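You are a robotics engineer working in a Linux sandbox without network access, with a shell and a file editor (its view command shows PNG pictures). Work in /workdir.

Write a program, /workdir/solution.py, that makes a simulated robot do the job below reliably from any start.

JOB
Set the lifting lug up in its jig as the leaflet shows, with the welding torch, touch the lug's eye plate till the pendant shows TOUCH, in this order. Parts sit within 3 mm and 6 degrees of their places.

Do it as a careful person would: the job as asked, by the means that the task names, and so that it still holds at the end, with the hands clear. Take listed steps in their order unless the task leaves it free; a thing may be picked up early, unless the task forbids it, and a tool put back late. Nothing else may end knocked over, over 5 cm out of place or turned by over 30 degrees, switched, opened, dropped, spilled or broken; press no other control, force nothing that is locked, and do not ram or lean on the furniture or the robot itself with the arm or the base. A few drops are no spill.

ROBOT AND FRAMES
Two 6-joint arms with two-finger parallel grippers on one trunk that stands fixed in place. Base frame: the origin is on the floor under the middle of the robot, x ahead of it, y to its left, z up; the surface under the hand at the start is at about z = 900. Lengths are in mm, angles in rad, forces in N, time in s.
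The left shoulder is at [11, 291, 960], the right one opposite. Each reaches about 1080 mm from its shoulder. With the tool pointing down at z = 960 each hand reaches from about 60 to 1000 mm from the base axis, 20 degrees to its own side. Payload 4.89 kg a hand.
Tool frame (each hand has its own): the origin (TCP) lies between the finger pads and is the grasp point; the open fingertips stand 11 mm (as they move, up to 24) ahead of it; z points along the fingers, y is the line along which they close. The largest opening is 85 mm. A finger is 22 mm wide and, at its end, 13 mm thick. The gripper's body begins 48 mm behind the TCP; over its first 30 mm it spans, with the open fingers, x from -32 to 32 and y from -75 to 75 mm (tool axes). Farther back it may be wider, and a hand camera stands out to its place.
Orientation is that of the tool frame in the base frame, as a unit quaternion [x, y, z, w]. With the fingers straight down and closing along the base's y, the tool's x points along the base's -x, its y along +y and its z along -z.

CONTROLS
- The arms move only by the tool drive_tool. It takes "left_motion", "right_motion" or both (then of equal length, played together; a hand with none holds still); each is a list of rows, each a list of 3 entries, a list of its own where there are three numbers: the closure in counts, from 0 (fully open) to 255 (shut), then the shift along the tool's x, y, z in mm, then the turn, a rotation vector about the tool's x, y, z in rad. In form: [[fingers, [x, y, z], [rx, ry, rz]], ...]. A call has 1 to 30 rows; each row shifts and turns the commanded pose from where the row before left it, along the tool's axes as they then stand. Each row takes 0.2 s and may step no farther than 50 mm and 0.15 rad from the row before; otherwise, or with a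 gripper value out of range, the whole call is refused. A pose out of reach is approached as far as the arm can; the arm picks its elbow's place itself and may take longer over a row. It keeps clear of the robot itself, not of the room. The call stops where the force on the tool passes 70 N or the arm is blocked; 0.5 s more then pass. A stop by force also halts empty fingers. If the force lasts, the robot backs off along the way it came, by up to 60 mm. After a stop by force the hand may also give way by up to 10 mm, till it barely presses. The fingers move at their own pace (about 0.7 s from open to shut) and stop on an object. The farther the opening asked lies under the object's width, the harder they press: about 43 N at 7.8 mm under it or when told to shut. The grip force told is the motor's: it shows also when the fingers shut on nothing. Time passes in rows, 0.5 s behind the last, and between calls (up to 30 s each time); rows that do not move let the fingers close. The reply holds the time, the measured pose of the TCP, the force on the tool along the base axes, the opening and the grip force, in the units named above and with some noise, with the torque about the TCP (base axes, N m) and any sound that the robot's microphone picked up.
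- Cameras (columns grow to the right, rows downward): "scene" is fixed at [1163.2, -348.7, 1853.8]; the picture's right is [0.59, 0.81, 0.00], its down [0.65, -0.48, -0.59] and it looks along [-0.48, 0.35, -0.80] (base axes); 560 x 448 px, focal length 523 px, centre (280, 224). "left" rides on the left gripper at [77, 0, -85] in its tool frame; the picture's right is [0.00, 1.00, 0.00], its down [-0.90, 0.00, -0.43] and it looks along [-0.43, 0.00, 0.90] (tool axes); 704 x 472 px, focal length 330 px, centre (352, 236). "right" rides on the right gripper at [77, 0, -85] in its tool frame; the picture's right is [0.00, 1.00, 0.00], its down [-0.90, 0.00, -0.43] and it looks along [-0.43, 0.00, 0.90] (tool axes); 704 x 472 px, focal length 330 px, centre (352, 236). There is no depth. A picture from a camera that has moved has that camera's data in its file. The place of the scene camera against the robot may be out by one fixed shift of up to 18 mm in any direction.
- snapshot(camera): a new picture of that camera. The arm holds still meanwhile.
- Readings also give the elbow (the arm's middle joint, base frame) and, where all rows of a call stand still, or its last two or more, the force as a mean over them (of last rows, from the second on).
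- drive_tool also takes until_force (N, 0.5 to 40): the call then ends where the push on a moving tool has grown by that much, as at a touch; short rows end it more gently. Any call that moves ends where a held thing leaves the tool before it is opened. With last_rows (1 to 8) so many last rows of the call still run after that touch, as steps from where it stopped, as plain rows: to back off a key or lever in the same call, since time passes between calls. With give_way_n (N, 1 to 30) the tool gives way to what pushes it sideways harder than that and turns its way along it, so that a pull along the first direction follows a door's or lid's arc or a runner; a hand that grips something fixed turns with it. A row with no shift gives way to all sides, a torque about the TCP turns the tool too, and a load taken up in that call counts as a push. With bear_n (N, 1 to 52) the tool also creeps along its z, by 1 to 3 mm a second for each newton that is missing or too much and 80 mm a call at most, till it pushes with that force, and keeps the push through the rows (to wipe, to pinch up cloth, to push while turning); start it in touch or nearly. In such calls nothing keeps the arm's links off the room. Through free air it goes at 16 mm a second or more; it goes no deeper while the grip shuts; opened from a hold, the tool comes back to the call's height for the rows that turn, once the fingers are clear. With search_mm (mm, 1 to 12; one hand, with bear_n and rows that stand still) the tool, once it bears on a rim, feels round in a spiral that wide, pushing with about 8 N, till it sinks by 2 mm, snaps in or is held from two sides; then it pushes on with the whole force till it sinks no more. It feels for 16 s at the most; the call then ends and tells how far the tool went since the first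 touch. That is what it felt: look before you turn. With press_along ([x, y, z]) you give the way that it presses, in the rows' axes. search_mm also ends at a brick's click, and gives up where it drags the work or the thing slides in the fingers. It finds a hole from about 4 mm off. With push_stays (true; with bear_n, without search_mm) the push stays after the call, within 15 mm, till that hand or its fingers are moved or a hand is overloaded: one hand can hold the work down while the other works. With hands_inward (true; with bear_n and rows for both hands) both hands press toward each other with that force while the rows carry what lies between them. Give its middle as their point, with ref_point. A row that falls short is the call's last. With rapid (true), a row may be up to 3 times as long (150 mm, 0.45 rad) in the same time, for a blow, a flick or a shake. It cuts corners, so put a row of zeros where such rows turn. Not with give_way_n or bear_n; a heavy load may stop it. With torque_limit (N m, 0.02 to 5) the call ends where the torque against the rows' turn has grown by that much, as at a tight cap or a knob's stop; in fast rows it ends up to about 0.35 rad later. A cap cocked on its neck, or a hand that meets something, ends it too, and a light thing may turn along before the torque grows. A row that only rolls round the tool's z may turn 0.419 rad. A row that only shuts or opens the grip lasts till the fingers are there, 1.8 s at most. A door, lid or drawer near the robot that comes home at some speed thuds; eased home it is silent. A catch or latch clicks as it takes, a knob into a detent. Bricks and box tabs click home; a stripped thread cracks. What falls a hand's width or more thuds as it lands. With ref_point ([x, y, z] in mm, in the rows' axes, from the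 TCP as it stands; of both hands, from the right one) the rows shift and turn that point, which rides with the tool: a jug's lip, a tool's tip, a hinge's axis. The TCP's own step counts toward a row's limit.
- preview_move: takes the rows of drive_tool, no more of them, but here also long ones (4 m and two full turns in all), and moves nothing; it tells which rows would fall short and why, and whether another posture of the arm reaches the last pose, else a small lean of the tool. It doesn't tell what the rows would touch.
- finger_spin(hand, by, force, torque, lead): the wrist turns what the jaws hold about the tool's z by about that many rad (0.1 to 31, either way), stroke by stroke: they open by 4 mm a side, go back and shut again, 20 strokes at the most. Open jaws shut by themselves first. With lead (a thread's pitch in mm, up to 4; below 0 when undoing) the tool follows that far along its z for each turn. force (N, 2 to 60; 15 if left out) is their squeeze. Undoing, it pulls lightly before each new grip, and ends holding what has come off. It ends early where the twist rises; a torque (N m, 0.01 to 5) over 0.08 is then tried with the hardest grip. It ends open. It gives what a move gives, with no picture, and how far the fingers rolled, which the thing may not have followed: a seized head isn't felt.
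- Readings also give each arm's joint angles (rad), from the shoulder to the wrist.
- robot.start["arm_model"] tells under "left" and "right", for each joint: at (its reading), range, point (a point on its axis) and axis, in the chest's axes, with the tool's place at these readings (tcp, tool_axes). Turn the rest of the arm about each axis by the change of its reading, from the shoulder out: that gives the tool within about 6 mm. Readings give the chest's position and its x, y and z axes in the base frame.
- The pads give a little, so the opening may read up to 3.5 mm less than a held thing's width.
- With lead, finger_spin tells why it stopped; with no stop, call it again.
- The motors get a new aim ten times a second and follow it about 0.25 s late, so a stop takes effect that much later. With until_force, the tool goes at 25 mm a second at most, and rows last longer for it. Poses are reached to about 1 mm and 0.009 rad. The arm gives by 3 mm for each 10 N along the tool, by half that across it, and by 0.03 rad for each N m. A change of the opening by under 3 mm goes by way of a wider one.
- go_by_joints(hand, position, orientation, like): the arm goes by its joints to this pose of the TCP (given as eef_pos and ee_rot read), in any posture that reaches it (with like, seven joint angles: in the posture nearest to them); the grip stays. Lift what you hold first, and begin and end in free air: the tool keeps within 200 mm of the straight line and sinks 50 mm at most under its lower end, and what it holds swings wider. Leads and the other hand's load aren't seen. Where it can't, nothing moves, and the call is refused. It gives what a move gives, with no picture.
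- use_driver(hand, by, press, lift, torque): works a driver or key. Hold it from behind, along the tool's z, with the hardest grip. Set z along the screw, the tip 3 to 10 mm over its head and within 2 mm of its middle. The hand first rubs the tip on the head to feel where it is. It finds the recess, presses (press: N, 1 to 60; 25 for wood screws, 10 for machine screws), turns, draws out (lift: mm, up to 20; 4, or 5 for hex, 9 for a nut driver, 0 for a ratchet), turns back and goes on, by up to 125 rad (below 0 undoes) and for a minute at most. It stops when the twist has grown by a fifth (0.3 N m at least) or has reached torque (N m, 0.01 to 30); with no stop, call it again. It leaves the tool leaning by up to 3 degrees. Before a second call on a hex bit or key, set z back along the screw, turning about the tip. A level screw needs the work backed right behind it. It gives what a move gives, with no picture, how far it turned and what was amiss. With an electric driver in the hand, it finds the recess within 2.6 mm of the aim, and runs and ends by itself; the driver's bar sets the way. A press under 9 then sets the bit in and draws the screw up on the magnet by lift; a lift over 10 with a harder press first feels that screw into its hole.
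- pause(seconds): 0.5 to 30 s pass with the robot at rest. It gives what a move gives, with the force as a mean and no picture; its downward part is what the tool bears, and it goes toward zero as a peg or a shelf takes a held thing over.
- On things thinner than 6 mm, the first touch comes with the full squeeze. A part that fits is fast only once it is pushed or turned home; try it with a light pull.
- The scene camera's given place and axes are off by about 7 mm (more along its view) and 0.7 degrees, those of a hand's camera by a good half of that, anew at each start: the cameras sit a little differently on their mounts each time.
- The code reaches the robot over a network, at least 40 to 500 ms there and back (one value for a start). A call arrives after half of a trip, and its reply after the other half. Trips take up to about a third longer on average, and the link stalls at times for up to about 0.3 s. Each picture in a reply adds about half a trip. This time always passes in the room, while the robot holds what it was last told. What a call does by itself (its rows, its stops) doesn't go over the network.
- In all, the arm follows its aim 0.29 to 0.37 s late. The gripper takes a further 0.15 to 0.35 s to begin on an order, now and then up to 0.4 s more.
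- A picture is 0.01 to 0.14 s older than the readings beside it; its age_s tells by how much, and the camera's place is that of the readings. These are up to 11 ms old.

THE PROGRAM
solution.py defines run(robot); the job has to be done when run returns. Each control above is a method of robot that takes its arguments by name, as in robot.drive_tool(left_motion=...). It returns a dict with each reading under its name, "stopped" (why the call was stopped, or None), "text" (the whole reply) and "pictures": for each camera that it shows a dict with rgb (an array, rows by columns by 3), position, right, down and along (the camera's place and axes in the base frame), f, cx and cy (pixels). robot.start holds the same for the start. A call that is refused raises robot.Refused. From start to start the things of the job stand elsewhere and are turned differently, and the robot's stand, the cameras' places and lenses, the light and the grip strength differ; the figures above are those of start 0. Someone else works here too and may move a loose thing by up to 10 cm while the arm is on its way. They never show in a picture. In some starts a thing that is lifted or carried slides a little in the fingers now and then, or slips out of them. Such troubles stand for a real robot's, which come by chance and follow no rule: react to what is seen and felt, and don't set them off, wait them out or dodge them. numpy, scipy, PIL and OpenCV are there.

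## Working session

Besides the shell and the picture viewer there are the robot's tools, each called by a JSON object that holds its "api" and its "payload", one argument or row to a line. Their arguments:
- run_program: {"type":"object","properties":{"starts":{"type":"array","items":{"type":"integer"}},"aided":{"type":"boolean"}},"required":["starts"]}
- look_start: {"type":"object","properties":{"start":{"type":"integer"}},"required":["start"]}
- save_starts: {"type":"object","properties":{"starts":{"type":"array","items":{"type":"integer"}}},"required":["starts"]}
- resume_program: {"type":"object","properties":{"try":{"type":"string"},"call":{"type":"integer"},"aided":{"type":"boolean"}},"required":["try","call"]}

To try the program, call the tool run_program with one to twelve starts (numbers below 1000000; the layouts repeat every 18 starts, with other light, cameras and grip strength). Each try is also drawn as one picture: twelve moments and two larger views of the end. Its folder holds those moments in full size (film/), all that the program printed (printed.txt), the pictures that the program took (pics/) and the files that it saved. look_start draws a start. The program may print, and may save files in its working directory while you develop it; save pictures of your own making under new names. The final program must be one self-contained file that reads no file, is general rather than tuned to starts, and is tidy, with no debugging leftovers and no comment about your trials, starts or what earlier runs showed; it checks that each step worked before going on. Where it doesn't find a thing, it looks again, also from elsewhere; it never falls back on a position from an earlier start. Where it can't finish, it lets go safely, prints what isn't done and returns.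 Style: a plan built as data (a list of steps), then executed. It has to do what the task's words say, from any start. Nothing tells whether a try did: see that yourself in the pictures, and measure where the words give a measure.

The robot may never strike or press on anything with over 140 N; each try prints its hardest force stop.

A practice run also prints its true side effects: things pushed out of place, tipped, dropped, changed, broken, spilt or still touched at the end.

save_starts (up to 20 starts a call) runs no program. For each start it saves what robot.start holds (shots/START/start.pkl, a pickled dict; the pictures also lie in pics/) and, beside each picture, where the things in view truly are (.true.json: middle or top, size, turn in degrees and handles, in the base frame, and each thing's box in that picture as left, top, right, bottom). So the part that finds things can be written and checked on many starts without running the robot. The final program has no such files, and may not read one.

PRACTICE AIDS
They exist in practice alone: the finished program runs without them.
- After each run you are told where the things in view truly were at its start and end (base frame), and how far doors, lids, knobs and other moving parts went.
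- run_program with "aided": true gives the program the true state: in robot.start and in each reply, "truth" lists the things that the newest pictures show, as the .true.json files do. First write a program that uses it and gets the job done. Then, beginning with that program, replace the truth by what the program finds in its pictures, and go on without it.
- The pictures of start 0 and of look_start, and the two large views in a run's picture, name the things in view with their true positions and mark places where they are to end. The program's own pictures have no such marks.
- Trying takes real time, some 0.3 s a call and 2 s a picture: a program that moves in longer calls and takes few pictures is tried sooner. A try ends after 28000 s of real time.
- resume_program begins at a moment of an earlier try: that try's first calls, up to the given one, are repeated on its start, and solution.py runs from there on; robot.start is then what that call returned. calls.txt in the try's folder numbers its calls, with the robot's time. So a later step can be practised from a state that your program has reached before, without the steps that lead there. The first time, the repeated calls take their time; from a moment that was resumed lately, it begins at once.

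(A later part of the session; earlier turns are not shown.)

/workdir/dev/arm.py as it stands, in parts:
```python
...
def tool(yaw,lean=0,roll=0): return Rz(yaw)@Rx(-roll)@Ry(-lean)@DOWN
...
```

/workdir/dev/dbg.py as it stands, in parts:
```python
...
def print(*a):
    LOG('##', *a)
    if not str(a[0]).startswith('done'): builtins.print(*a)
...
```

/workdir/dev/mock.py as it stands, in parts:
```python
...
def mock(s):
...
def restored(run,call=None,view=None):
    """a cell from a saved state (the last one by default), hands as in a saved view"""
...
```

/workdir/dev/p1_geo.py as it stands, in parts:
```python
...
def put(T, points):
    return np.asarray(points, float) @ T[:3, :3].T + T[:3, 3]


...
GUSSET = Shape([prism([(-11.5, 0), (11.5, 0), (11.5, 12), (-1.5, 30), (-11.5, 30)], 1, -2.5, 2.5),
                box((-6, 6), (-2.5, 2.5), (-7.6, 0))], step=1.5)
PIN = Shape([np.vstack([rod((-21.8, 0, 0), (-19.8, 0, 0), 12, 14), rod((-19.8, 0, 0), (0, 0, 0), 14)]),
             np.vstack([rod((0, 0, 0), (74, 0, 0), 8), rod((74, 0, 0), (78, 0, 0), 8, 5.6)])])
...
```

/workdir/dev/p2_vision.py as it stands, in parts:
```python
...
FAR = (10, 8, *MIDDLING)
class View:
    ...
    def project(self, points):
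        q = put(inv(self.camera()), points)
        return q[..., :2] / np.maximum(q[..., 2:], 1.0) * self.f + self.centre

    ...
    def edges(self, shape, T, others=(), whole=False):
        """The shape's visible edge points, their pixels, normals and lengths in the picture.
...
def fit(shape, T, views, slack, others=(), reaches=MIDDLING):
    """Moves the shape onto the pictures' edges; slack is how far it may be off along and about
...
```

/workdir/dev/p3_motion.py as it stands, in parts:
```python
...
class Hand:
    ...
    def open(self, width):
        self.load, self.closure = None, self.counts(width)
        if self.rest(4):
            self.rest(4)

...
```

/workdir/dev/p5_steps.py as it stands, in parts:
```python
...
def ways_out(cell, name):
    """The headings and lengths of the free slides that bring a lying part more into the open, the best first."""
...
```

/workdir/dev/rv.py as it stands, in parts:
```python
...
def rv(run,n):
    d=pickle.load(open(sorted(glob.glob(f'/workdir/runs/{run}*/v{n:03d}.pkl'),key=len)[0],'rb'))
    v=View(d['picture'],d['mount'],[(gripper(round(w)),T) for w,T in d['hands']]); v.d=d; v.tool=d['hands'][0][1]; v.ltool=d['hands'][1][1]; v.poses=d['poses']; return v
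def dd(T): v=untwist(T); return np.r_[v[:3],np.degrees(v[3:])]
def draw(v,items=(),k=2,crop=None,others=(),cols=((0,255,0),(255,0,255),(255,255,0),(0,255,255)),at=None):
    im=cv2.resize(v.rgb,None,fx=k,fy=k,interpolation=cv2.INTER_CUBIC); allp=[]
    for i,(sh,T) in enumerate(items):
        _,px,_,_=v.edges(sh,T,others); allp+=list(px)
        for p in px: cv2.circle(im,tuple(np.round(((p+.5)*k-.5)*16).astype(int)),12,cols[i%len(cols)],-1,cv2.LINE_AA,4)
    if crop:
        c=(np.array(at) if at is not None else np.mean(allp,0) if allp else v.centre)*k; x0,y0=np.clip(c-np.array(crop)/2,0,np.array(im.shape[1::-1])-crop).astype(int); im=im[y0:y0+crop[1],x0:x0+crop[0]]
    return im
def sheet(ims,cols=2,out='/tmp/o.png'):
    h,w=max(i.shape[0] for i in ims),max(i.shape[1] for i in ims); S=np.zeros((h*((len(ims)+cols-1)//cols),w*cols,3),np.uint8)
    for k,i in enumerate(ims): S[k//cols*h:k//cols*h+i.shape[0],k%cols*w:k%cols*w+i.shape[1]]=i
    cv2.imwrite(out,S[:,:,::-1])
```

```bash
cd /workdir; grep -n "push the pin\|## pin\|fit PIN\|push_pin\|choose_pin_grasp" runs/038_start429/log.txt | head -30; cat > /tmp/a.py <<'E'
exec(open('dev/rv.py').read())
ims=[]
for run,n in (('038_start429',47),):
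    v=rv(run,n); L=v.d['load'][0]; print(L[0], dd(L[1]))
    T=v.tool@L[1]
    ims.append(draw(v,[(PIN,T)],2,(900,700),at=(352,236)))
sheet(ims,1)
E
python3 /tmp/a.py
```

```text
153:## pin call 177 t460.8 cpu72
158:  choose_pin_grasp: 83.0 [-13.    0.   16.3   0.   -0.    0. ] roll -30
160:  fit PIN v[46] 0.74 d[ 0.2 -0.3 -0.   0.   0.   0. ] -> [ 390.9 -213.7  929.8] y0.8 t0.0
164:  fit PIN v[47] 0.74 d[ 0.1 -0.1 -0.2 -0.  -0.9 -0.2] -> [503.8 192.3 997.5] y-93.8 t0.8
177:  push_pin: None end 0.0 gap 65.5 (36s)
178:## trouble (push the pin through the eye plate and the post): the pin did not go in
179:## pin call 210 t538.6 cpu79
192:  choose_pin_grasp: 83.0 [-13.    0.   16.3   0.   -0.    0. ] roll -30
194:  fit PIN v[51] 0.72 d[-0.1  0.3 -0.   0.   0.  -0.1] -> [582.3 -43.3 913.7] y-74.5 t4.4
198:  fit PIN v[52] 0.69 d[-0.2 -0.1  0.   0.   1.  -0.5] -> [503.  193.4 996.7] y-94.0 t1.1
210:  push_pin: None end 0.0 gap 52.5 (36s)
211:## trouble (push the pin through the eye plate and the post): the pin did not go in
212:## pin call 250 t642.0 cpu95
221:  choose_pin_grasp: 83.0 [-13.    0.   16.3   0.   -0.    0. ] roll -30
223:  fit PIN v[56] 0.76 d[ 0.   0.1 -0.1  0.   0.1  0.1] -> [636.5 -38.2 913.8] y-89.9 t4.5
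227:  fit PIN v[57] 0.78 d[ 0.7 -0.2 -0.5 -0.   0.4 -0.2] -> [502.2 193.5 996.1] y-93.5 t0.3
239:  push_pin: None end 0.0 gap 35.3 (27s)
240:## trouble (push the pin through the eye plate and the post): the pin did not go in
241:## pin call 290 t739.8 cpu103
250:  choose_pin_grasp: 83.0 [-13.    0.   16.3   0.   -0.    0. ] roll -30
252:  fit PIN v[61] 0.75 d[-0.   0.2 -0.1  0.   0.1  0. ] -> [631.  -38.6 913.7] y-89.4 t4.5
256:  fit PIN v[62] 0.70 d[ 0.8 -0.2  0.3  0.   1.2 -0.6] -> [502.9 191.7 996. ] y-93.9 t1.2
268:  push_pin: None end 0.0 gap 31.9 (33s)
269:## trouble (push the pin through the eye plate and the post): the pin did not go in
270:## pin call 332 t839.8 cpu110
283:  choose_pin_grasp: 83.0 [-13.    0.   16.3   0.   -0.    0. ] roll -30
285:  fit PIN v[66] 0.74 d[-0.2 -0.2 -0.1  0.   0.1  0.3] -> [621.3 -38.7 913.6] y-86.8 t4.5
289:  fit PIN v[67] 0.76 d[ 0.5 -0.2 -0.4 -0.  -0.1 -0.3] -> [504.9 192.8 996.2] y-93.9 t0.6
301:  push_pin: None end 0.0 gap 30.2 (38s)
302:## trouble (push the pin through the eye plate and the post): the pin did not go in
PIN [ -13.1     0.     16.07    0.01 -173.85   46.58]
```

View /tmp/o.png

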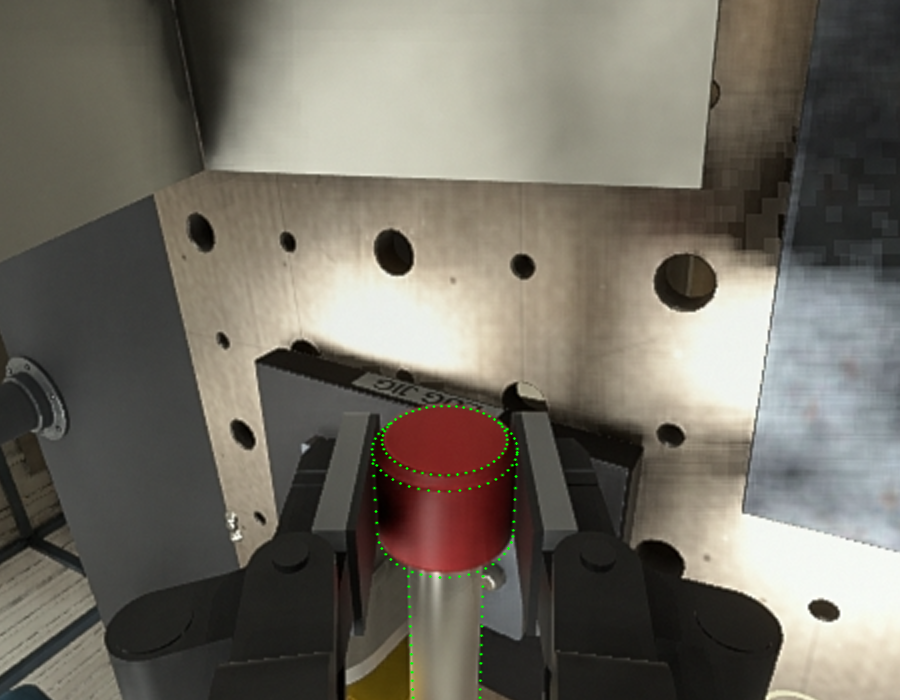

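```bash
cd /workdir; cat > /tmp/a.py <<'E'
exec(open('dev/rv.py').read())
import re
ims=[]
def pinviews(run):
    out=[]
    for f in sorted(glob.glob(f'/workdir/runs/{run}/v*.pkl')):
        pass
cases=[('038_start429',47),('038_start429',52),('038_start429',57)]
for r in ('038_start414','038_start415','038_start416','038_start417','038_start421'):
    t=open(f'runs/{r}/log.txt').read()
    m=re.findall(r'fit PIN v\[(\d+)\]',t)
    for n in m:
        v=rv(r,int(n))
        if v.d['load'][0]: cases.append((r,int(n))); break
for run,n in cases:
    v=rv(run,n); L=v.d['load'][0]
    T=v.tool@L[1]
    F,s=fit(PIN,T,[v],(3,.5,3,0,5,.5),reaches=FAR)
    print(run,n,dd(inv(T)@F),s, v.project(put(F,[[74,0,0],[78,0,0]])).ravel())
    v.hiders=[]
    ims.append(draw(v,[(PIN,F)],4,(320,520),at=(352,410)))
sheet(ims,4)
E
python3 /tmp/a.py
```

```text
038_start429 47 [ 0.1  -0.1  -0.2  -0.   -0.9  -0.24] 0.744795212070273 [348.31 440.28 348.27 445.34]
038_start429 52 [-0.15 -0.11  0.05  0.    0.98 -0.5 ] 0.6927205036973252 [350.36 434.84 350.4  439.66]
038_start429 57 [ 0.7  -0.22 -0.54 -0.    0.39 -0.21] 0.7779806818172946 [350.24 437.79 350.28 442.71]
038_start414 71 [ 0.68  0.32 -0.71 -0.    0.26 -0.85] 0.8566059201227468 [343.97 444.82 343.84 449.77]
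038_start415 35 [ 0.88  0.03 -0.66 -0.    1.27 -0.1 ] 0.8088665415439825 [342.51 439.73 342.6  444.58]
038_start416 35 [-0.83 -0.46  0.72  0.    0.29  0.68] 0.6789035657799992 [351.36 449.75 351.41 454.83]
038_start417 47 [-1.13 -0.12  1.11 -0.    0.06  0.03] 0.7129557804082951 [355.6  455.98 355.55 461.23]
038_start421 35 [-0.73 -0.29  1.53  0.   -0.57  0.11] 0.7174358427841122 [350.5  571.74 350.44 586.91]
```

View /tmp/o.png

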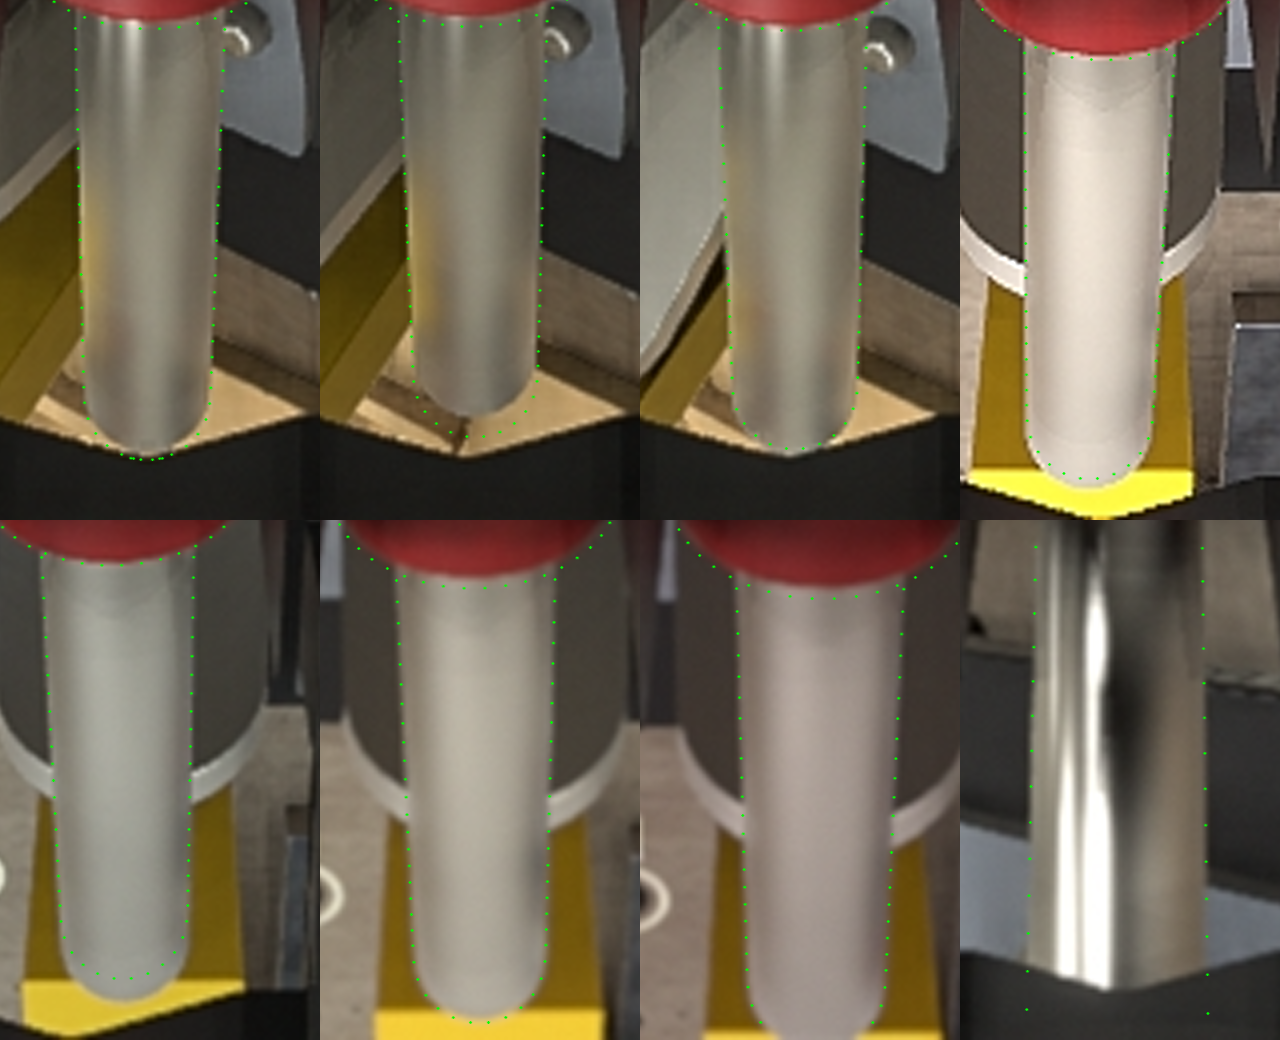

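```bash
cd /workdir; sed -n 140,190p runs/038_start429/log.txt | cut -c1-230; cat /tmp/c.py
```

```text
  settle: [ 0.2 -0.5 -0.9  0.2 -0.4 -0.2]
 c165 t434.0 r [439.5 139.  981.4] y-93.7 t0.2 F[ 0.1 -0.1  0. ] w4.6 {'until_force': 4}  
 c168 t439.6 r [440.2 134.7 966.7] y-93.6 t0.4 F[ 0.6 -0.5 -1.1] w4.6 {'until_force': 4}  
 c170 t444.9 r [438.9 135.5 955.5] y-93.6 t0.4 F[0.1 0.  4.3] w4.6 {'until_force': 4}  
  feel_in: True [ 0.3  0.2 -0.9 -0.3  0.1 -0.2]
  insert: True [ 0.3  0.2 -0.9 -0.3  0.1 -0.2] (27s)
 look 42 right call 175
 look 43 right call 177
  fit JIG v[42, 43] 0.90 d[-0.1 -0.  -0.  -0.  -0.  -0. ] -> [437.6 101.2 899.4] y176.6 t0.0
  fit PAD v[42, 43] 0.83 d[ 0.2  0.1  0.7 -0.1  0.1 -0. ] -> [438.  111.  920.1] y176.6 t0.2
  fit EYE v[42, 43] 0.78 d[-0.2  0.2 -0.3  0.2  0.   0.1] -> [438.2 110.8 923.8] y176.7 t0.2
  fit GUSSET v[42, 43] 0.81 d[ 0.4  0.1  0.  -0.3  0.1  0.1] -> [437.1  95.6 924.1] y-93.3 t0.3
  fit GUSSET v[42, 43] 0.69 d[ 0.2  0.1 -0.   0.4  0.1  0. ] -> [438.8 126.2 924.1] y86.6 t0.3
## pin call 177 t460.8 cpu72
 look 44 right call 179
 look 45 right call 181
  fit BOARD v[44, 45] 0.79 d[-0.2 -0.2  0.  -0.  -0.  -0. ] -> [ 440.  -148.2  899.4] y-89.5 t0.0
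  best PIN v[44, 45] 0.78 d[ 2.1 -0.3  0.4  0.  -0.   0.3] -> [ 390.7 -213.5  929.8] y0.8 t0.0
  choose_pin_grasp: 83.0 [-13.    0.   16.3   0.   -0.    0. ] roll -30
 look 46 right call 183
  fit PIN v[46] 0.74 d[ 0.2 -0.3 -0.   0.   0.   0. ] -> [ 390.9 -213.7  929.8] y0.8 t0.0
 c186 t485.2 r [ 378.3 -213.3  948.9] y-179.3 t0.4 F[0.3 0.3 0.3] w40.3 {'until_force': 5}  
  shut: w27.8 F[ 0.1  0.1 -0.6]
 look 47 right call 193
  fit PIN v[47] 0.74 d[ 0.1 -0.1 -0.2 -0.  -0.9 -0.2] -> [503.8 192.3 997.5] y-93.8 t0.8
  best PIN v[47] 0.75 d[ 0.2 -0.2  2.6 -0.  -0.8 -0.3] -> [503.7 192.2 997.4] y-93.8 t0.7
  fit JIG v[47] 0.76 d[ 0.3  0.4  0.1 -0.  -0.1 -0. ] -> [437.3 100.7 899.5] y176.6 t0.1
 c199 t516.0 r [451.8 199.5 986.9] y87.1 t30.2 F[ 0.5  1.6 -1.3] w27.4 {'until_force': 4} stopped in row 6 (right hand): the force on the tool changed by as much as was asked; the commanded pose now l 
 c200 t518.2 r [451.6 198.5 986.5] y87.1 t30.2 F[ 0.3  3.8 -1.5] w27.4 {'bear_n': 5, 'give_way_n': 1.5}  
 c201 t519.6 r [451.3 198.  987.1] y87.1 t30.2 F[ 0.6  4.2 -1.9] w27.4 {'until_force': 4} stopped in row 3 (right hand): the force on the tool changed by as much as was asked; the commanded pose now l 
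 c202 t521.9 r [451.2 197.7 987.1] y87.1 t30.2 F[ 0.5  3.8 -0.6] w27.4 {'bear_n': 5, 'give_way_n': 1.5}  
 c203 t523.5 r [450.6 196.3 987. ] y87.1 t30.2 F[-0.2  1.9 -1. ] w27.4 {'until_force': 4} stopped in row 3 (right hand): the force on the tool changed by as much as was asked; the commanded pose now l 
 c204 t525.6 r [451.  195.2 986.9] y86.9 t30.2 F[-0.1  4.5 -0.2] w27.4 {'bear_n': 5, 'give_way_n': 1.5}  
 c205 t527.2 r [451.3 194.3 987.8] y86.8 t30.0 F[-0.7  2.6  0.3] w27.4 {'until_force': 4} stopped in row 3 (right hand): the force on the tool changed by as much as was asked; the commanded pose now l 
 c206 t529.3 r [451.5 193.3 987.6] y86.6 t29.9 F[ 0.4  5.1 -0.8] w27.4 {'bear_n': 5, 'give_way_n': 1.5}  
 c207 t531.1 r [451.3 192.6 987.8] y86.7 t29.9 F[-0.7  2.3 -0.9] w27.4 {'until_force': 4} stopped in row 3 (right hand): the force on the tool changed by as much as was asked; the commanded pose now l 
 c208 t533.3 r [451.5 191.6 987.9] y86.6 t29.9 F[0.7 3.5 0. ] w27.4 {'bear_n': 5, 'give_way_n': 1.5}  
  push_pin: None end 0.0 gap 65.5 (36s)
## trouble (push the pin through the eye plate and the post): the pin did not go in
## pin call 210 t538.6 cpu79
  stand_in_slot: False [503.7 193.4 997.4] y-93.5 t0.1
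  choose_spot: [640.  -40.2 914.8] y-90.0 t4.4
 c212 t547.2 r [647.5 -28.5 939.5] y90.3 t30.4 F[-0.2 -0.7 -1.3] w27.4 {'until_force': 3} stopped in row 16 (right hand): the force on the tool changed by as much as was asked; the commanded pose now  
 look 48 right call 217
 look 49 right call 219
 look 50 right call 221
  refine: v[48, 49, 50] -0.03 d[ 5.6 -7.6 11.5 -1.4 10.4 11.4] mid [637.3 -73.5 927.9] (3s)
  rummage: v[48, 49, 50] 0.37[600. -68. 917.] 0.29[602. -93. 926.] 0.28[621. -90. 913.] 0.27[604. -93. 917.] (10s)
  refine: v[48, 49, 50] 0.79 d[ -2.1  -3.3  -1.3  -8.2   8.1 -14.4] mid [589.6 -70.4 910.8] (1s)
  refine: v[48, 49, 50] 0.06 d[  0.8  -0.7   1.3 -32.1  -7.2   4. ] mid [600.5 -91.  929.7] (1s)
  refine: v[48, 49, 50] 0.79 d[ -0.  -0.   0. -11.   0.   0.] mid [589.6 -70.4 910.8] (1s)
import re,glob,numpy as np
for f in sorted(glob.glob('/workdir/runs/03[5-8]_start[34]??/log.txt')):
    t=open(f).read(); m=re.search(r'## pin call.*?push_pin: None end ([\d.]+) gap ([-\d.]+)',t,re.S)
    if not m: continue
    s=m.group(0); g=re.findall(r'choose_pin_grasp: 83.0 \[(.*?)\] roll (\S+)',s)[-1]; d=re.findall(r'fit PIN v\[\d+\] ([\d.]+) d\[(.*?)\]',s)[-1]
    rows=re.findall(r' c\d+ t\S+ r \[(.*?)\] y\S+ t\S+ F\[(.*?)\] w(\S+) \{\'(\w+).*?\} (stopped)?',s[s.rfind('fit JIG'):])
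    P=[np.array(r[0].split(),float) for r in rows]; end=P[-1]; gap=float(m.group(2))
    print(f[14:26],g[0].split()[4:],g[1],'d',d[1].split()[1:3],d[1].split()[4:],' '.join(f"{'S' if r[4] else 'P' if r[3]=='bear_n' else ''}{gap+np.linalg.norm((p-end)[:2]):.0f}" for r,p in zip(rows,P)).replace("'",""))
```

```bash
cd /workdir; cat > /tmp/a.py <<'E'
exec(open('dev/rv.py').read())
import re
cases=[]
for f in sorted(glob.glob('runs/03[5-8]_start[34]??/log.txt')):
    r=f.split('/')[1]; t=open(f).read()
    for n in re.findall(r'fit PIN v\[(\d+)\]',t)[:6]:
        v=rv(r,int(n))
        if v.d['load'][0]:
            cases.append((r,int(n)))
            if '429' not in r: break
pickle.dump(cases,open('/tmp/pincases.pkl','wb'))
for run,n in cases:
    v=rv(run,n); L=v.d['load'][0]
    T=v.tool@L[1]
    F,s=fit(PIN,T,[v],(3,.5,3,0,5,.5),reaches=FAR)
    a=v.edges(PIN,F)[0]; tip=(a[:,0]>73).sum()
    h=v.hiders; v.hiders=[]; b=v.edges(PIN,F)[0]
    G,s2=fit(PIN,T,[v],(3,.5,3,0,5,.5),reaches=FAR)
    tp=lambda X:put(inv(T)@X,[78,0,0])[1:]
    print(run[4:],n,f"lean {np.degrees(np.arcsin(L[1][2,0])):.0f} x{L[1][0,0]:.0f}",'tip pts',tip,(b[:,0]>73).sum(),dd(inv(T)@F)[[0,2,4]],tp(F),f'{s:.2f}',dd(inv(T)@G)[[0,2,4]],tp(G),f'{s2:.2f}')
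E
python3 /tmp/a.py
```

```text
start300 35 lean 0 x-1 tip pts 8 12 [-1.26 -1.75  0.54] [ 1.14 -2.49] 0.82 [-1.4  -1.04 -0.4 ] [ 1.13 -0.51] 0.81
start301 35 lean -0 x-1 tip pts 12 12 [-1.17 -1.57  8.55] [  0.19 -13.17] 0.82 [-1.17 -1.57  8.56] [  0.19 -13.18] 0.81
start302 35 lean 0 x-1 tip pts 4 11 [0.38 0.27 0.33] [ 0.26 -0.19] 0.78 [ 0.59  0.24 -0.05] [0.4  0.31] 0.77
start304 35 lean -0 x-1 tip pts 8 8 [-0.47 -0.84  0.94] [ 0.28 -2.12] 0.72 [-0.49 -0.82  0.93] [ 0.29 -2.09] 0.72
start305 35 lean -0 x-1 tip pts 2 12 [ 0.25 -0.09  0.06] [-0.18 -0.17] 0.82 [ 0.19  0.13 -0.21] [-0.19  0.42] 0.80
start306 35 lean -0 x-1 tip pts 8 8 [-0.59  0.6   0.47] [-0.38 -0.04] 0.68 [-0.59  0.6   0.47] [-0.38 -0.04] 0.68
start307 35 lean -0 x-1 tip pts 4 12 [ 0.2  -0.16  2.  ] [-0.31 -2.88] 0.82 [0.   0.55 1.26] [-0.31 -1.17] 0.79
start308 35 lean -0 x-1 tip pts 6 6 [-0.04 -0.78  0.71] [ 0.18 -1.74] 0.83 [-0.14 -0.79  0.93] [ 0.19 -2.06] 0.82
start309 35 lean 0 x-1 tip pts 1 11 [ 0.35 -0.86  0.99] [-0.35 -2.22] 0.74 [-0.64  1.13 -0.04] [-0.44  1.18] 0.71
start311 35 lean -0 x-1 tip pts 8 8 [-0.87  1.18 -0.05] [-0.71  1.25] 0.70 [-0.87  1.18 -0.05] [-0.71  1.25] 0.70
start400 35 lean -0 x-1 tip pts 2 12 [-0.11 -0.25  0.5 ] [ 0.32 -0.93] 0.78 [-0.53  0.57  0.03] [0.37 0.54] 0.77
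start401 35 lean -0 x-1 tip pts 4 12 [0.46 0.31 0.4 ] [ 0.87 -0.23] 0.85 [ 0.5   0.59 -0.12] [0.89 0.76] 0.83
start402 35 lean 0 x1 tip pts 15 15 [0.84 0.51 0.38] [ 0.75 -0.01] 0.76 [0.85 0.53 0.55] [ 0.71 -0.22] 0.77
start403 208 lean -40 x-1 tip pts 0 0 [0.29 0.72 1.08] [ 0.1  -0.75] 0.77 [0.34 0.54 0.72] [ 0.07 -0.44] 0.76
start404 35 lean -0 x-1 tip pts 12 12 [-0.67 -0.32  0.08] [ 0.93 -0.43] 0.76 [-0.61 -0.35  0.05] [ 0.94 -0.43] 0.75
start405 35 lean -0 x-1 tip pts 4 4 [0.63 0.13 0.23] [-1.05 -0.18] 0.81 [0.66 0.07 0.25] [-1.05 -0.27] 0.81
start406 35 lean -0 x-1 tip pts 7 12 [0.33 0.12 0.1 ] [-0.74 -0.02] 0.79 [0.37 0.1  0.04] [-0.73  0.03] 0.79
start407 35 lean -0 x-1 tip pts 0 12 [ 0.45 -0.41  1.01] [-0.34 -1.78] 0.81 [ 0.4  -0.21  0.81] [-0.33 -1.31] 0.79
start408 35 lean -0 x-1 tip pts 4 4 [ 0.25 -0.34  0.81] [-0.36 -1.44] 0.80 [ 0.25 -0.33  0.79] [-0.37 -1.41] 0.81
start409 35 lean 0 x-1 tip pts 4 12 [ 0.44 -0.97  0.28] [ 0.28 -1.35] 0.83 [-0.02  0.   -0.35] [0.17 0.48] 0.79
start410 35 lean -0 x-1 tip pts 11 11 [-0.7  -0.6   0.94] [ 0.37 -1.88] 0.66 [-0.75 -0.06  0.09] [ 0.84 -0.18] 0.65
start411 35 lean 0 x-1 tip pts 4 4 [ 0.73 -0.15  0.51] [-0.04 -0.84] 0.67 [ 0.65 -0.07  0.52] [-0.   -0.78] 0.67
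start412 38 lean -0 x-1 tip pts 6 12 [ 0.54 -0.68  3.11] [ 0.37 -4.91] 0.81 [ 0.58 -0.63  2.95] [ 0.38 -4.64] 0.82
start413 35 lean 0 x-1 tip pts 6 12 [-0.19  0.3  -0.16] [0.01 0.51] 0.75 [-0.05  0.1  -0.16] [-0.01  0.32] 0.75
start414 71 lean -0 x-1 tip pts 0 12 [ 0.68 -0.71  0.26] [-0.84 -1.06] 0.86 [ 0.38 -0.03 -0.28] [-0.91  0.35] 0.84
start415 35 lean 0 x-1 tip pts 2 12 [ 0.88 -0.66  1.27] [-0.11 -2.38] 0.81 [0.39 0.77 0.01] [0.03 0.76] 0.76
start416 35 lean -0 x-1 tip pts 6 12 [-0.83  0.72  0.29] [0.46 0.32] 0.68 [-0.67  0.45  0.34] [ 0.42 -0.01] 0.69
start417 47 lean -0 x-1 tip pts 6 6 [-1.13  1.11  0.06] [-0.08  1.02] 0.71 [-1.09  1.07  0.02] [-0.1   1.04] 0.70
start421 35 lean -40 x-1 tip pts 0 0 [-0.73  1.53 -0.57] [-0.15  2.32] 0.72 [-0.72  1.4  -0.71] [-0.19  2.36] 0.66
start424 35 lean 0 x-1 tip pts 6 6 [-1.14  1.07 -0.07] [-0.88  1.16] 0.68 [-1.02  0.93 -0.07] [-0.88  1.03] 0.68
start429 47 lean 0 x-1 tip pts 0 16 [ 0.1 -0.2 -0.9] [-0.43  1.03] 0.74 [ 0.15 -0.37 -0.66] [-0.71  0.53] 0.77
start429 52 lean -0 x-1 tip pts 0 12 [-0.15  0.05  0.98] [-0.79 -1.29] 0.69 [ 0.22 -0.93  1.96] [-2.19 -3.6 ] 0.77
start429 57 lean -0 x-1 tip pts 0 12 [ 0.7  -0.54  0.39] [-0.51 -1.07] 0.78 [ 0.78 -0.42  0.11] [-0.32 -0.57] 0.77
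```

```bash
cd /workdir; ls dev; cat dev/build.sh; cat dev/ed.py; cat dev/res*.py dev/res*.sh 2>/dev/null; grep -n "## \|choose_\|examine\|look 4[0-6]" runs/038_start431/log.txt | sed -n 1,60p | cut -c1-200
```

```text
arm.py
build.sh
cal0.py
cal1.py
dbg.py
drops.py
ds.py
ed.py
exp_handover.py
holds.py
lib0.py
lib1.py
lost0.py
lost1.py
lost2.py
lost3.py
lost4.py
meas.py
mk.sh
mock.py
mont.py
p1_geo.py
p2_vision.py
p3_motion.py
p4_cell.py
p5_steps.py
p6_torch.py
p7_plan.py
plan_t.py
plan_t2.py
plan_t3.py
resume.sh
rv.py
vt.py
x18.npy
x5.npy
x6.npy
x_drops.py
x_near.py
x_slip.py
#!/bin/bash
# build.sh [final]: joins the parts into solution.py, with the debug wrapper unless "final"
cd /workdir; cat dev/p[1-7]_*.py > solution.py
[ "$1" = final ] || cat dev/dbg.py $1 >> solution.py
python3 -m py_compile solution.py && rm -rf __pycache__
def sub(p,*pairs):
    p='/workdir/dev/'+p; s=open(p).read()
    for a,b in pairs:
        assert s.count(a)==1,(p,a,s.count(a))
        s=s.replace(a,b)
    open(p,'w').write(s)
def cut(p,start,end,new):
    """replaces from the text start up to (not including) the text end; end None = to the file's end"""
    p='/workdir/dev/'+p; s=open(p).read(); assert s.count(start)==1,(start,s.count(start))
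    i=s.index(start); j=len(s) if end is None else s.index(end,i+len(start))
    open(p,'w').write(s[:i]+new+s[j:])
#!/bin/bash
# resume.sh RUN CALL [extra.py]: builds a debug solution that starts from the state saved at that call
cd /workdir; f=$(ls runs/$1*/state$(printf %03d $2).pkl)
python3 -c "print('RESUME =', repr(open('$f','rb').read()))" > /tmp/res.py; [ -n "$3" ] && cat $3 >> /tmp/res.py
dev/build.sh /tmp/res.py
1:## survey call None t0.0 cpu1
20:## pad call 14 t56.7 cpu30
25:  examine: True [ 456.8 -118.9  917.7] y-111.3 t15.7 (21s)
26:  choose_grasp: pad [-37.    2.5  17.7   0.   -0.  180. ] cost 0.31
47:## eye plate call 47 t141.3 cpu37
52:  choose_grasp: eye plate [-0.  0. 69.  0. -0.  0.] cost 0.00
77:## inner gusset call 84 t233.7 cpu43
82:  choose_grasp: inner gusset [ 9.5  0.  32.   0.  -0.   0. ] cost 0.00
104:## outer gusset call 121 t325.4 cpu48
109:  choose_grasp: outer gusset [ 9.5  0.  32.   0.  -0.   0. ] cost 0.00
115:## trouble (stand a gusset on the other side): the thing slipped out of the fingers
116:## outer gusset call 141 t373.2 cpu52
132: look 40 right call 172
133: look 41 right call 174
134: look 42 right call 176
140:  examine: True [551.8 -11.6 902.5] y41.0 t90.0 (31s)
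141:  choose_grasp: NONE
142:  choose_pinch: outer gusset slot True NONE
143:  choose_pinch: outer gusset slot False w23/28 slant 0 [ -0.  -23.3  19.5 -69.3  69.3  69.3] cost 2.31
144: look 43 right call 178
148:## trouble (stand a gusset on the other side): something is in the way at the outer gusset
149:## outer gusset call 182 t488.9 cpu74
150: look 44 right call 184
151: look 45 right call 186
152: look 46 right call 188
154:  examine: True [552.  -11.6 901.8] y40.6 t90.0 (25s)
155:  choose_grasp: NONE
156:  choose_pinch: outer gusset slot True NONE
157:  choose_pinch: outer gusset slot False NONE
158:  choose_sweep: outer gusset in jig [104.9  72.3   3.1] NONE (19s)
159:## trouble (stand a gusset on the other side): the outer gusset lies so that it cannot be taken
160:## outer gusset call 188 t505.8 cpu94
184:  examine: True [551.8 -11.7 902.6] y40.8 t90.0 (31s)
185:  choose_grasp: NONE
186:  choose_pinch: outer gusset slot True NONE
187:  choose_pinch: outer gusset slot False w23/28 slant 0 [ -0.  -23.3  19.5 -69.3 -69.3 -69.3] cost 2.31
191:## trouble (stand a gusset on the other side): something is in the way at the outer gusset
192:## outer gusset call 231 t646.4 cpu119
197:  examine: True [551.8 -11.5 902.2] y40.9 t90.0 (18s)
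198:  choose_grasp: NONE
199:  choose_pinch: outer gusset slot True NONE
200:  choose_pinch: outer gusset slot False NONE
201:  choose_sweep: outer gusset in jig [104.9  72.1   3.5] NONE (18s)
202:## trouble (stand a gusset on the other side): the outer gusset lies so that it cannot be taken
203:## outer gusset call 237 t660.2 cpu143
227:  examine: True [551.7 -11.6 902.5] y40.7 t90.0 (27s)
228:  choose_grasp: NONE
229:  choose_pinch: outer gusset slot True NONE
230:  choose_pinch: outer gusset slot False NONE
231:  choose_sweep: outer gusset in jig [105.   72.2   3.7] NONE (19s)
232:## trouble (stand a gusset on the other side): the outer gusset lies so that it cannot be taken
233:## outer gusset call 272 t770.9 cpu185
257:  examine: True [551.7 -11.9 902.2] y40.0 t90.0 (31s)
258:  choose_grasp: NONE
259:  choose_pinch: outer gusset slot True NONE
260:  choose_pinch: outer gusset slot False NONE
261:  choose_sweep: outer gusset in jig [104.9  72.4   3.3] NONE (16s)
262:## trouble (stand a gusset on the other side): the outer gusset lies so that it cannot be taken
263:## outer gusset call 307 t887.1 cpu224
287:  examine: True [551.8 -11.6 902.2] y41.0 t90.0 (30s)
```

```bash
cd /workdir; cat > /tmp/a.py <<'E'
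exec(open('dev/rv.py').read())
ims=[]
for n in (40,41,42,43):
    v=rv('038_start431',n)
    T=rv('038_start431',43).poses['outer gusset']
    ims.append(draw(v,[(GUSSET,T)],2,(640,480)))
print(dd(T))
sheet(ims,2)
E
python3 /tmp/a.py
```

```text
[551.75 -11.62 902.49 -85.79 -32.09  32.09]
```

View /tmp/o.png

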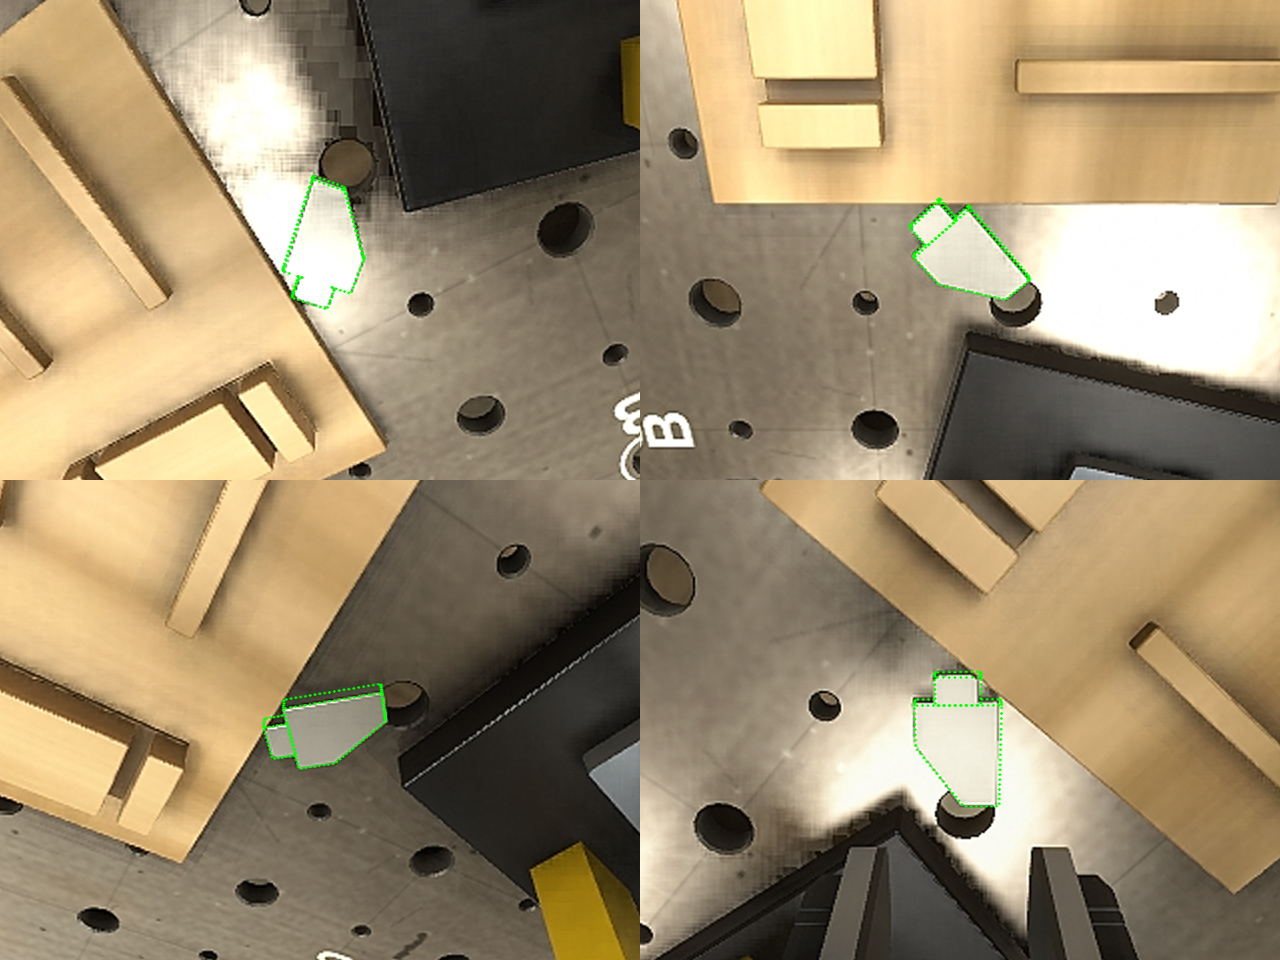

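```bash
cd /workdir; sed -n 144,148p runs/038_start431/log.txt | cut -c1-200; ls runs/038_start431/state*; cat > /tmp/a.py <<'E'
exec(open('dev/mock.py').read())
c=restored('038_start431',182,46)
print(c.poses.keys())
print(ways_out(c,'outer gusset'))
E
python3 /tmp/a.py; cat dev/x_near.py; cat dev/x_slip.py
```

```text
 look 43 right call 178
  fit GUSSET v[43] 0.69 d[ 0.6  1.  -0.1  0.   0.   0.1] -> [552.3 -11.4 901.5] y41.0 t90.0
  settle: [-0.  -0.5 -1.   0.   0.1  0.3]
 c181 t487.0 r [539.1   2.3 931.5] y-48.8 t0.1 F[-0.4  0.8  1.4] w27.4 {'until_force': 5} stopped in row 9 (right hand): the force on the tool changed by as much as was asked; the commanded pose now l
## trouble (stand a gusset on the other side): something is in the way at the outer gusset
runs/038_start431/state000.pkl
runs/038_start431/state014.pkl
runs/038_start431/state047.pkl
runs/038_start431/state084.pkl
runs/038_start431/state121.pkl
runs/038_start431/state141.pkl
runs/038_start431/state182.pkl
runs/038_start431/state188.pkl
runs/038_start431/state231.pkl
runs/038_start431/state237.pkl
runs/038_start431/state272.pkl
runs/038_start431/state307.pkl
runs/038_start431/state342.pkl
runs/038_start431/state374.pkl
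runs/038_start431/state417.pkl
runs/038_start431/state423.pkl
dict_keys(['jig', 'board', 'pendant', 'torch', 'steel angle', 'leaflet', 'pin', 'pad', 'eye plate', 'inner gusset', 'outer gusset'])
[(np.float64(44.82827086934782), 45)]
# dev hook: starts 3000..3999 open the fingers once over the lug, on the way down of a gusset
import os, re
_m = re.search(r'start(\d+)', os.getcwd()); _start = int(_m.group(1)) if _m else -1
_rng = np.random.default_rng(_start + 5)
_todo = [['inner gusset'], ['inner gusset'], ['outer gusset']][_start % 3] if 3000 <= _start < 4000 else []
_insert = insert
def insert(cell, seat, part):
    hand = cell.right
    if hand.load.name in _todo:
        _todo.remove(hand.load.name)
        hand.go(hand.holding(seat @ pose(part.berth + _rng.uniform(-1, 1), _rng.uniform(-6, 6), _rng.uniform(55, HOVER))))
        LOG('STAGED DROP', hand.load.name, hand.held[:3, 3])
        cell.lost_at = put(hand.held, hand.load.shape.middle); hand.open(hand.width + 12)
        raise Dropped('staged drop')
    return _insert(cell, seat, part)
if _todo: PLAN[:] = PLAN[:max(i for i, s in enumerate(PLAN) if s.goal in _todo) + 1]
# dev hook: opens the fingers once, somewhere on the carry of some parts (starts 1000..1999) or of the torch (2000..2999)
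import os, re
_m = re.search(r'start(\d+)', os.getcwd()); _start = int(_m.group(1)) if _m else -1
_rng = np.random.default_rng(_start + 5)
_todo = {0: ['eye plate', 'inner gusset'], 1: ['inner gusset', 'pin'], 2: ['eye plate', 'outer gusset'], 3: ['pad', 'outer gusset']}[_start % 4] if 1000 <= _start < 2000 else []
_bring = bring
def bring(cell, place):
    hand = cell.right
    if hand.load.name in _todo:
        _todo.remove(hand.load.name)
        poses = [hand.pose]
        for P in hand.route(place()): poses += hand.line(poses[-1], P, 30, 7.5)[1:]
        steps = [untwist(inv(a) @ b) for a, b in zip(poses, poses[1:])]
        k = max(1, int(_rng.uniform(0.05, 1) * len(steps)))
        hand.drive(steps[:k] + [np.zeros(6)])
        LOG('STAGED DROP', hand.load.name, hand.held[:3, 3])
        cell.lost_at = put(hand.held, hand.load.shape.middle); hand.open(hand.width + 12)
        raise Dropped('staged drop')
    _bring(cell, place)
if _todo: PLAN[:] = PLAN[:max(i for i, s in enumerate(PLAN) if s.goal in _todo) + 1]
_torch = [_start % 4] if 2000 <= _start < 3000 else []
_measure = measure_torch
def measure_torch(hand, views, *a):
    _measure(hand, views, *a); _C['mt'] = _C.get('mt', 0) + 1
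    if _torch and _C['mt'] == (1, 3, 4, 5)[_torch[0]]:
        _torch.clear(); LOG('STAGED DROP torch', hand.side, hand.held[:3, 3]); hand.open(70)
        raise Dropped('staged drop')
```

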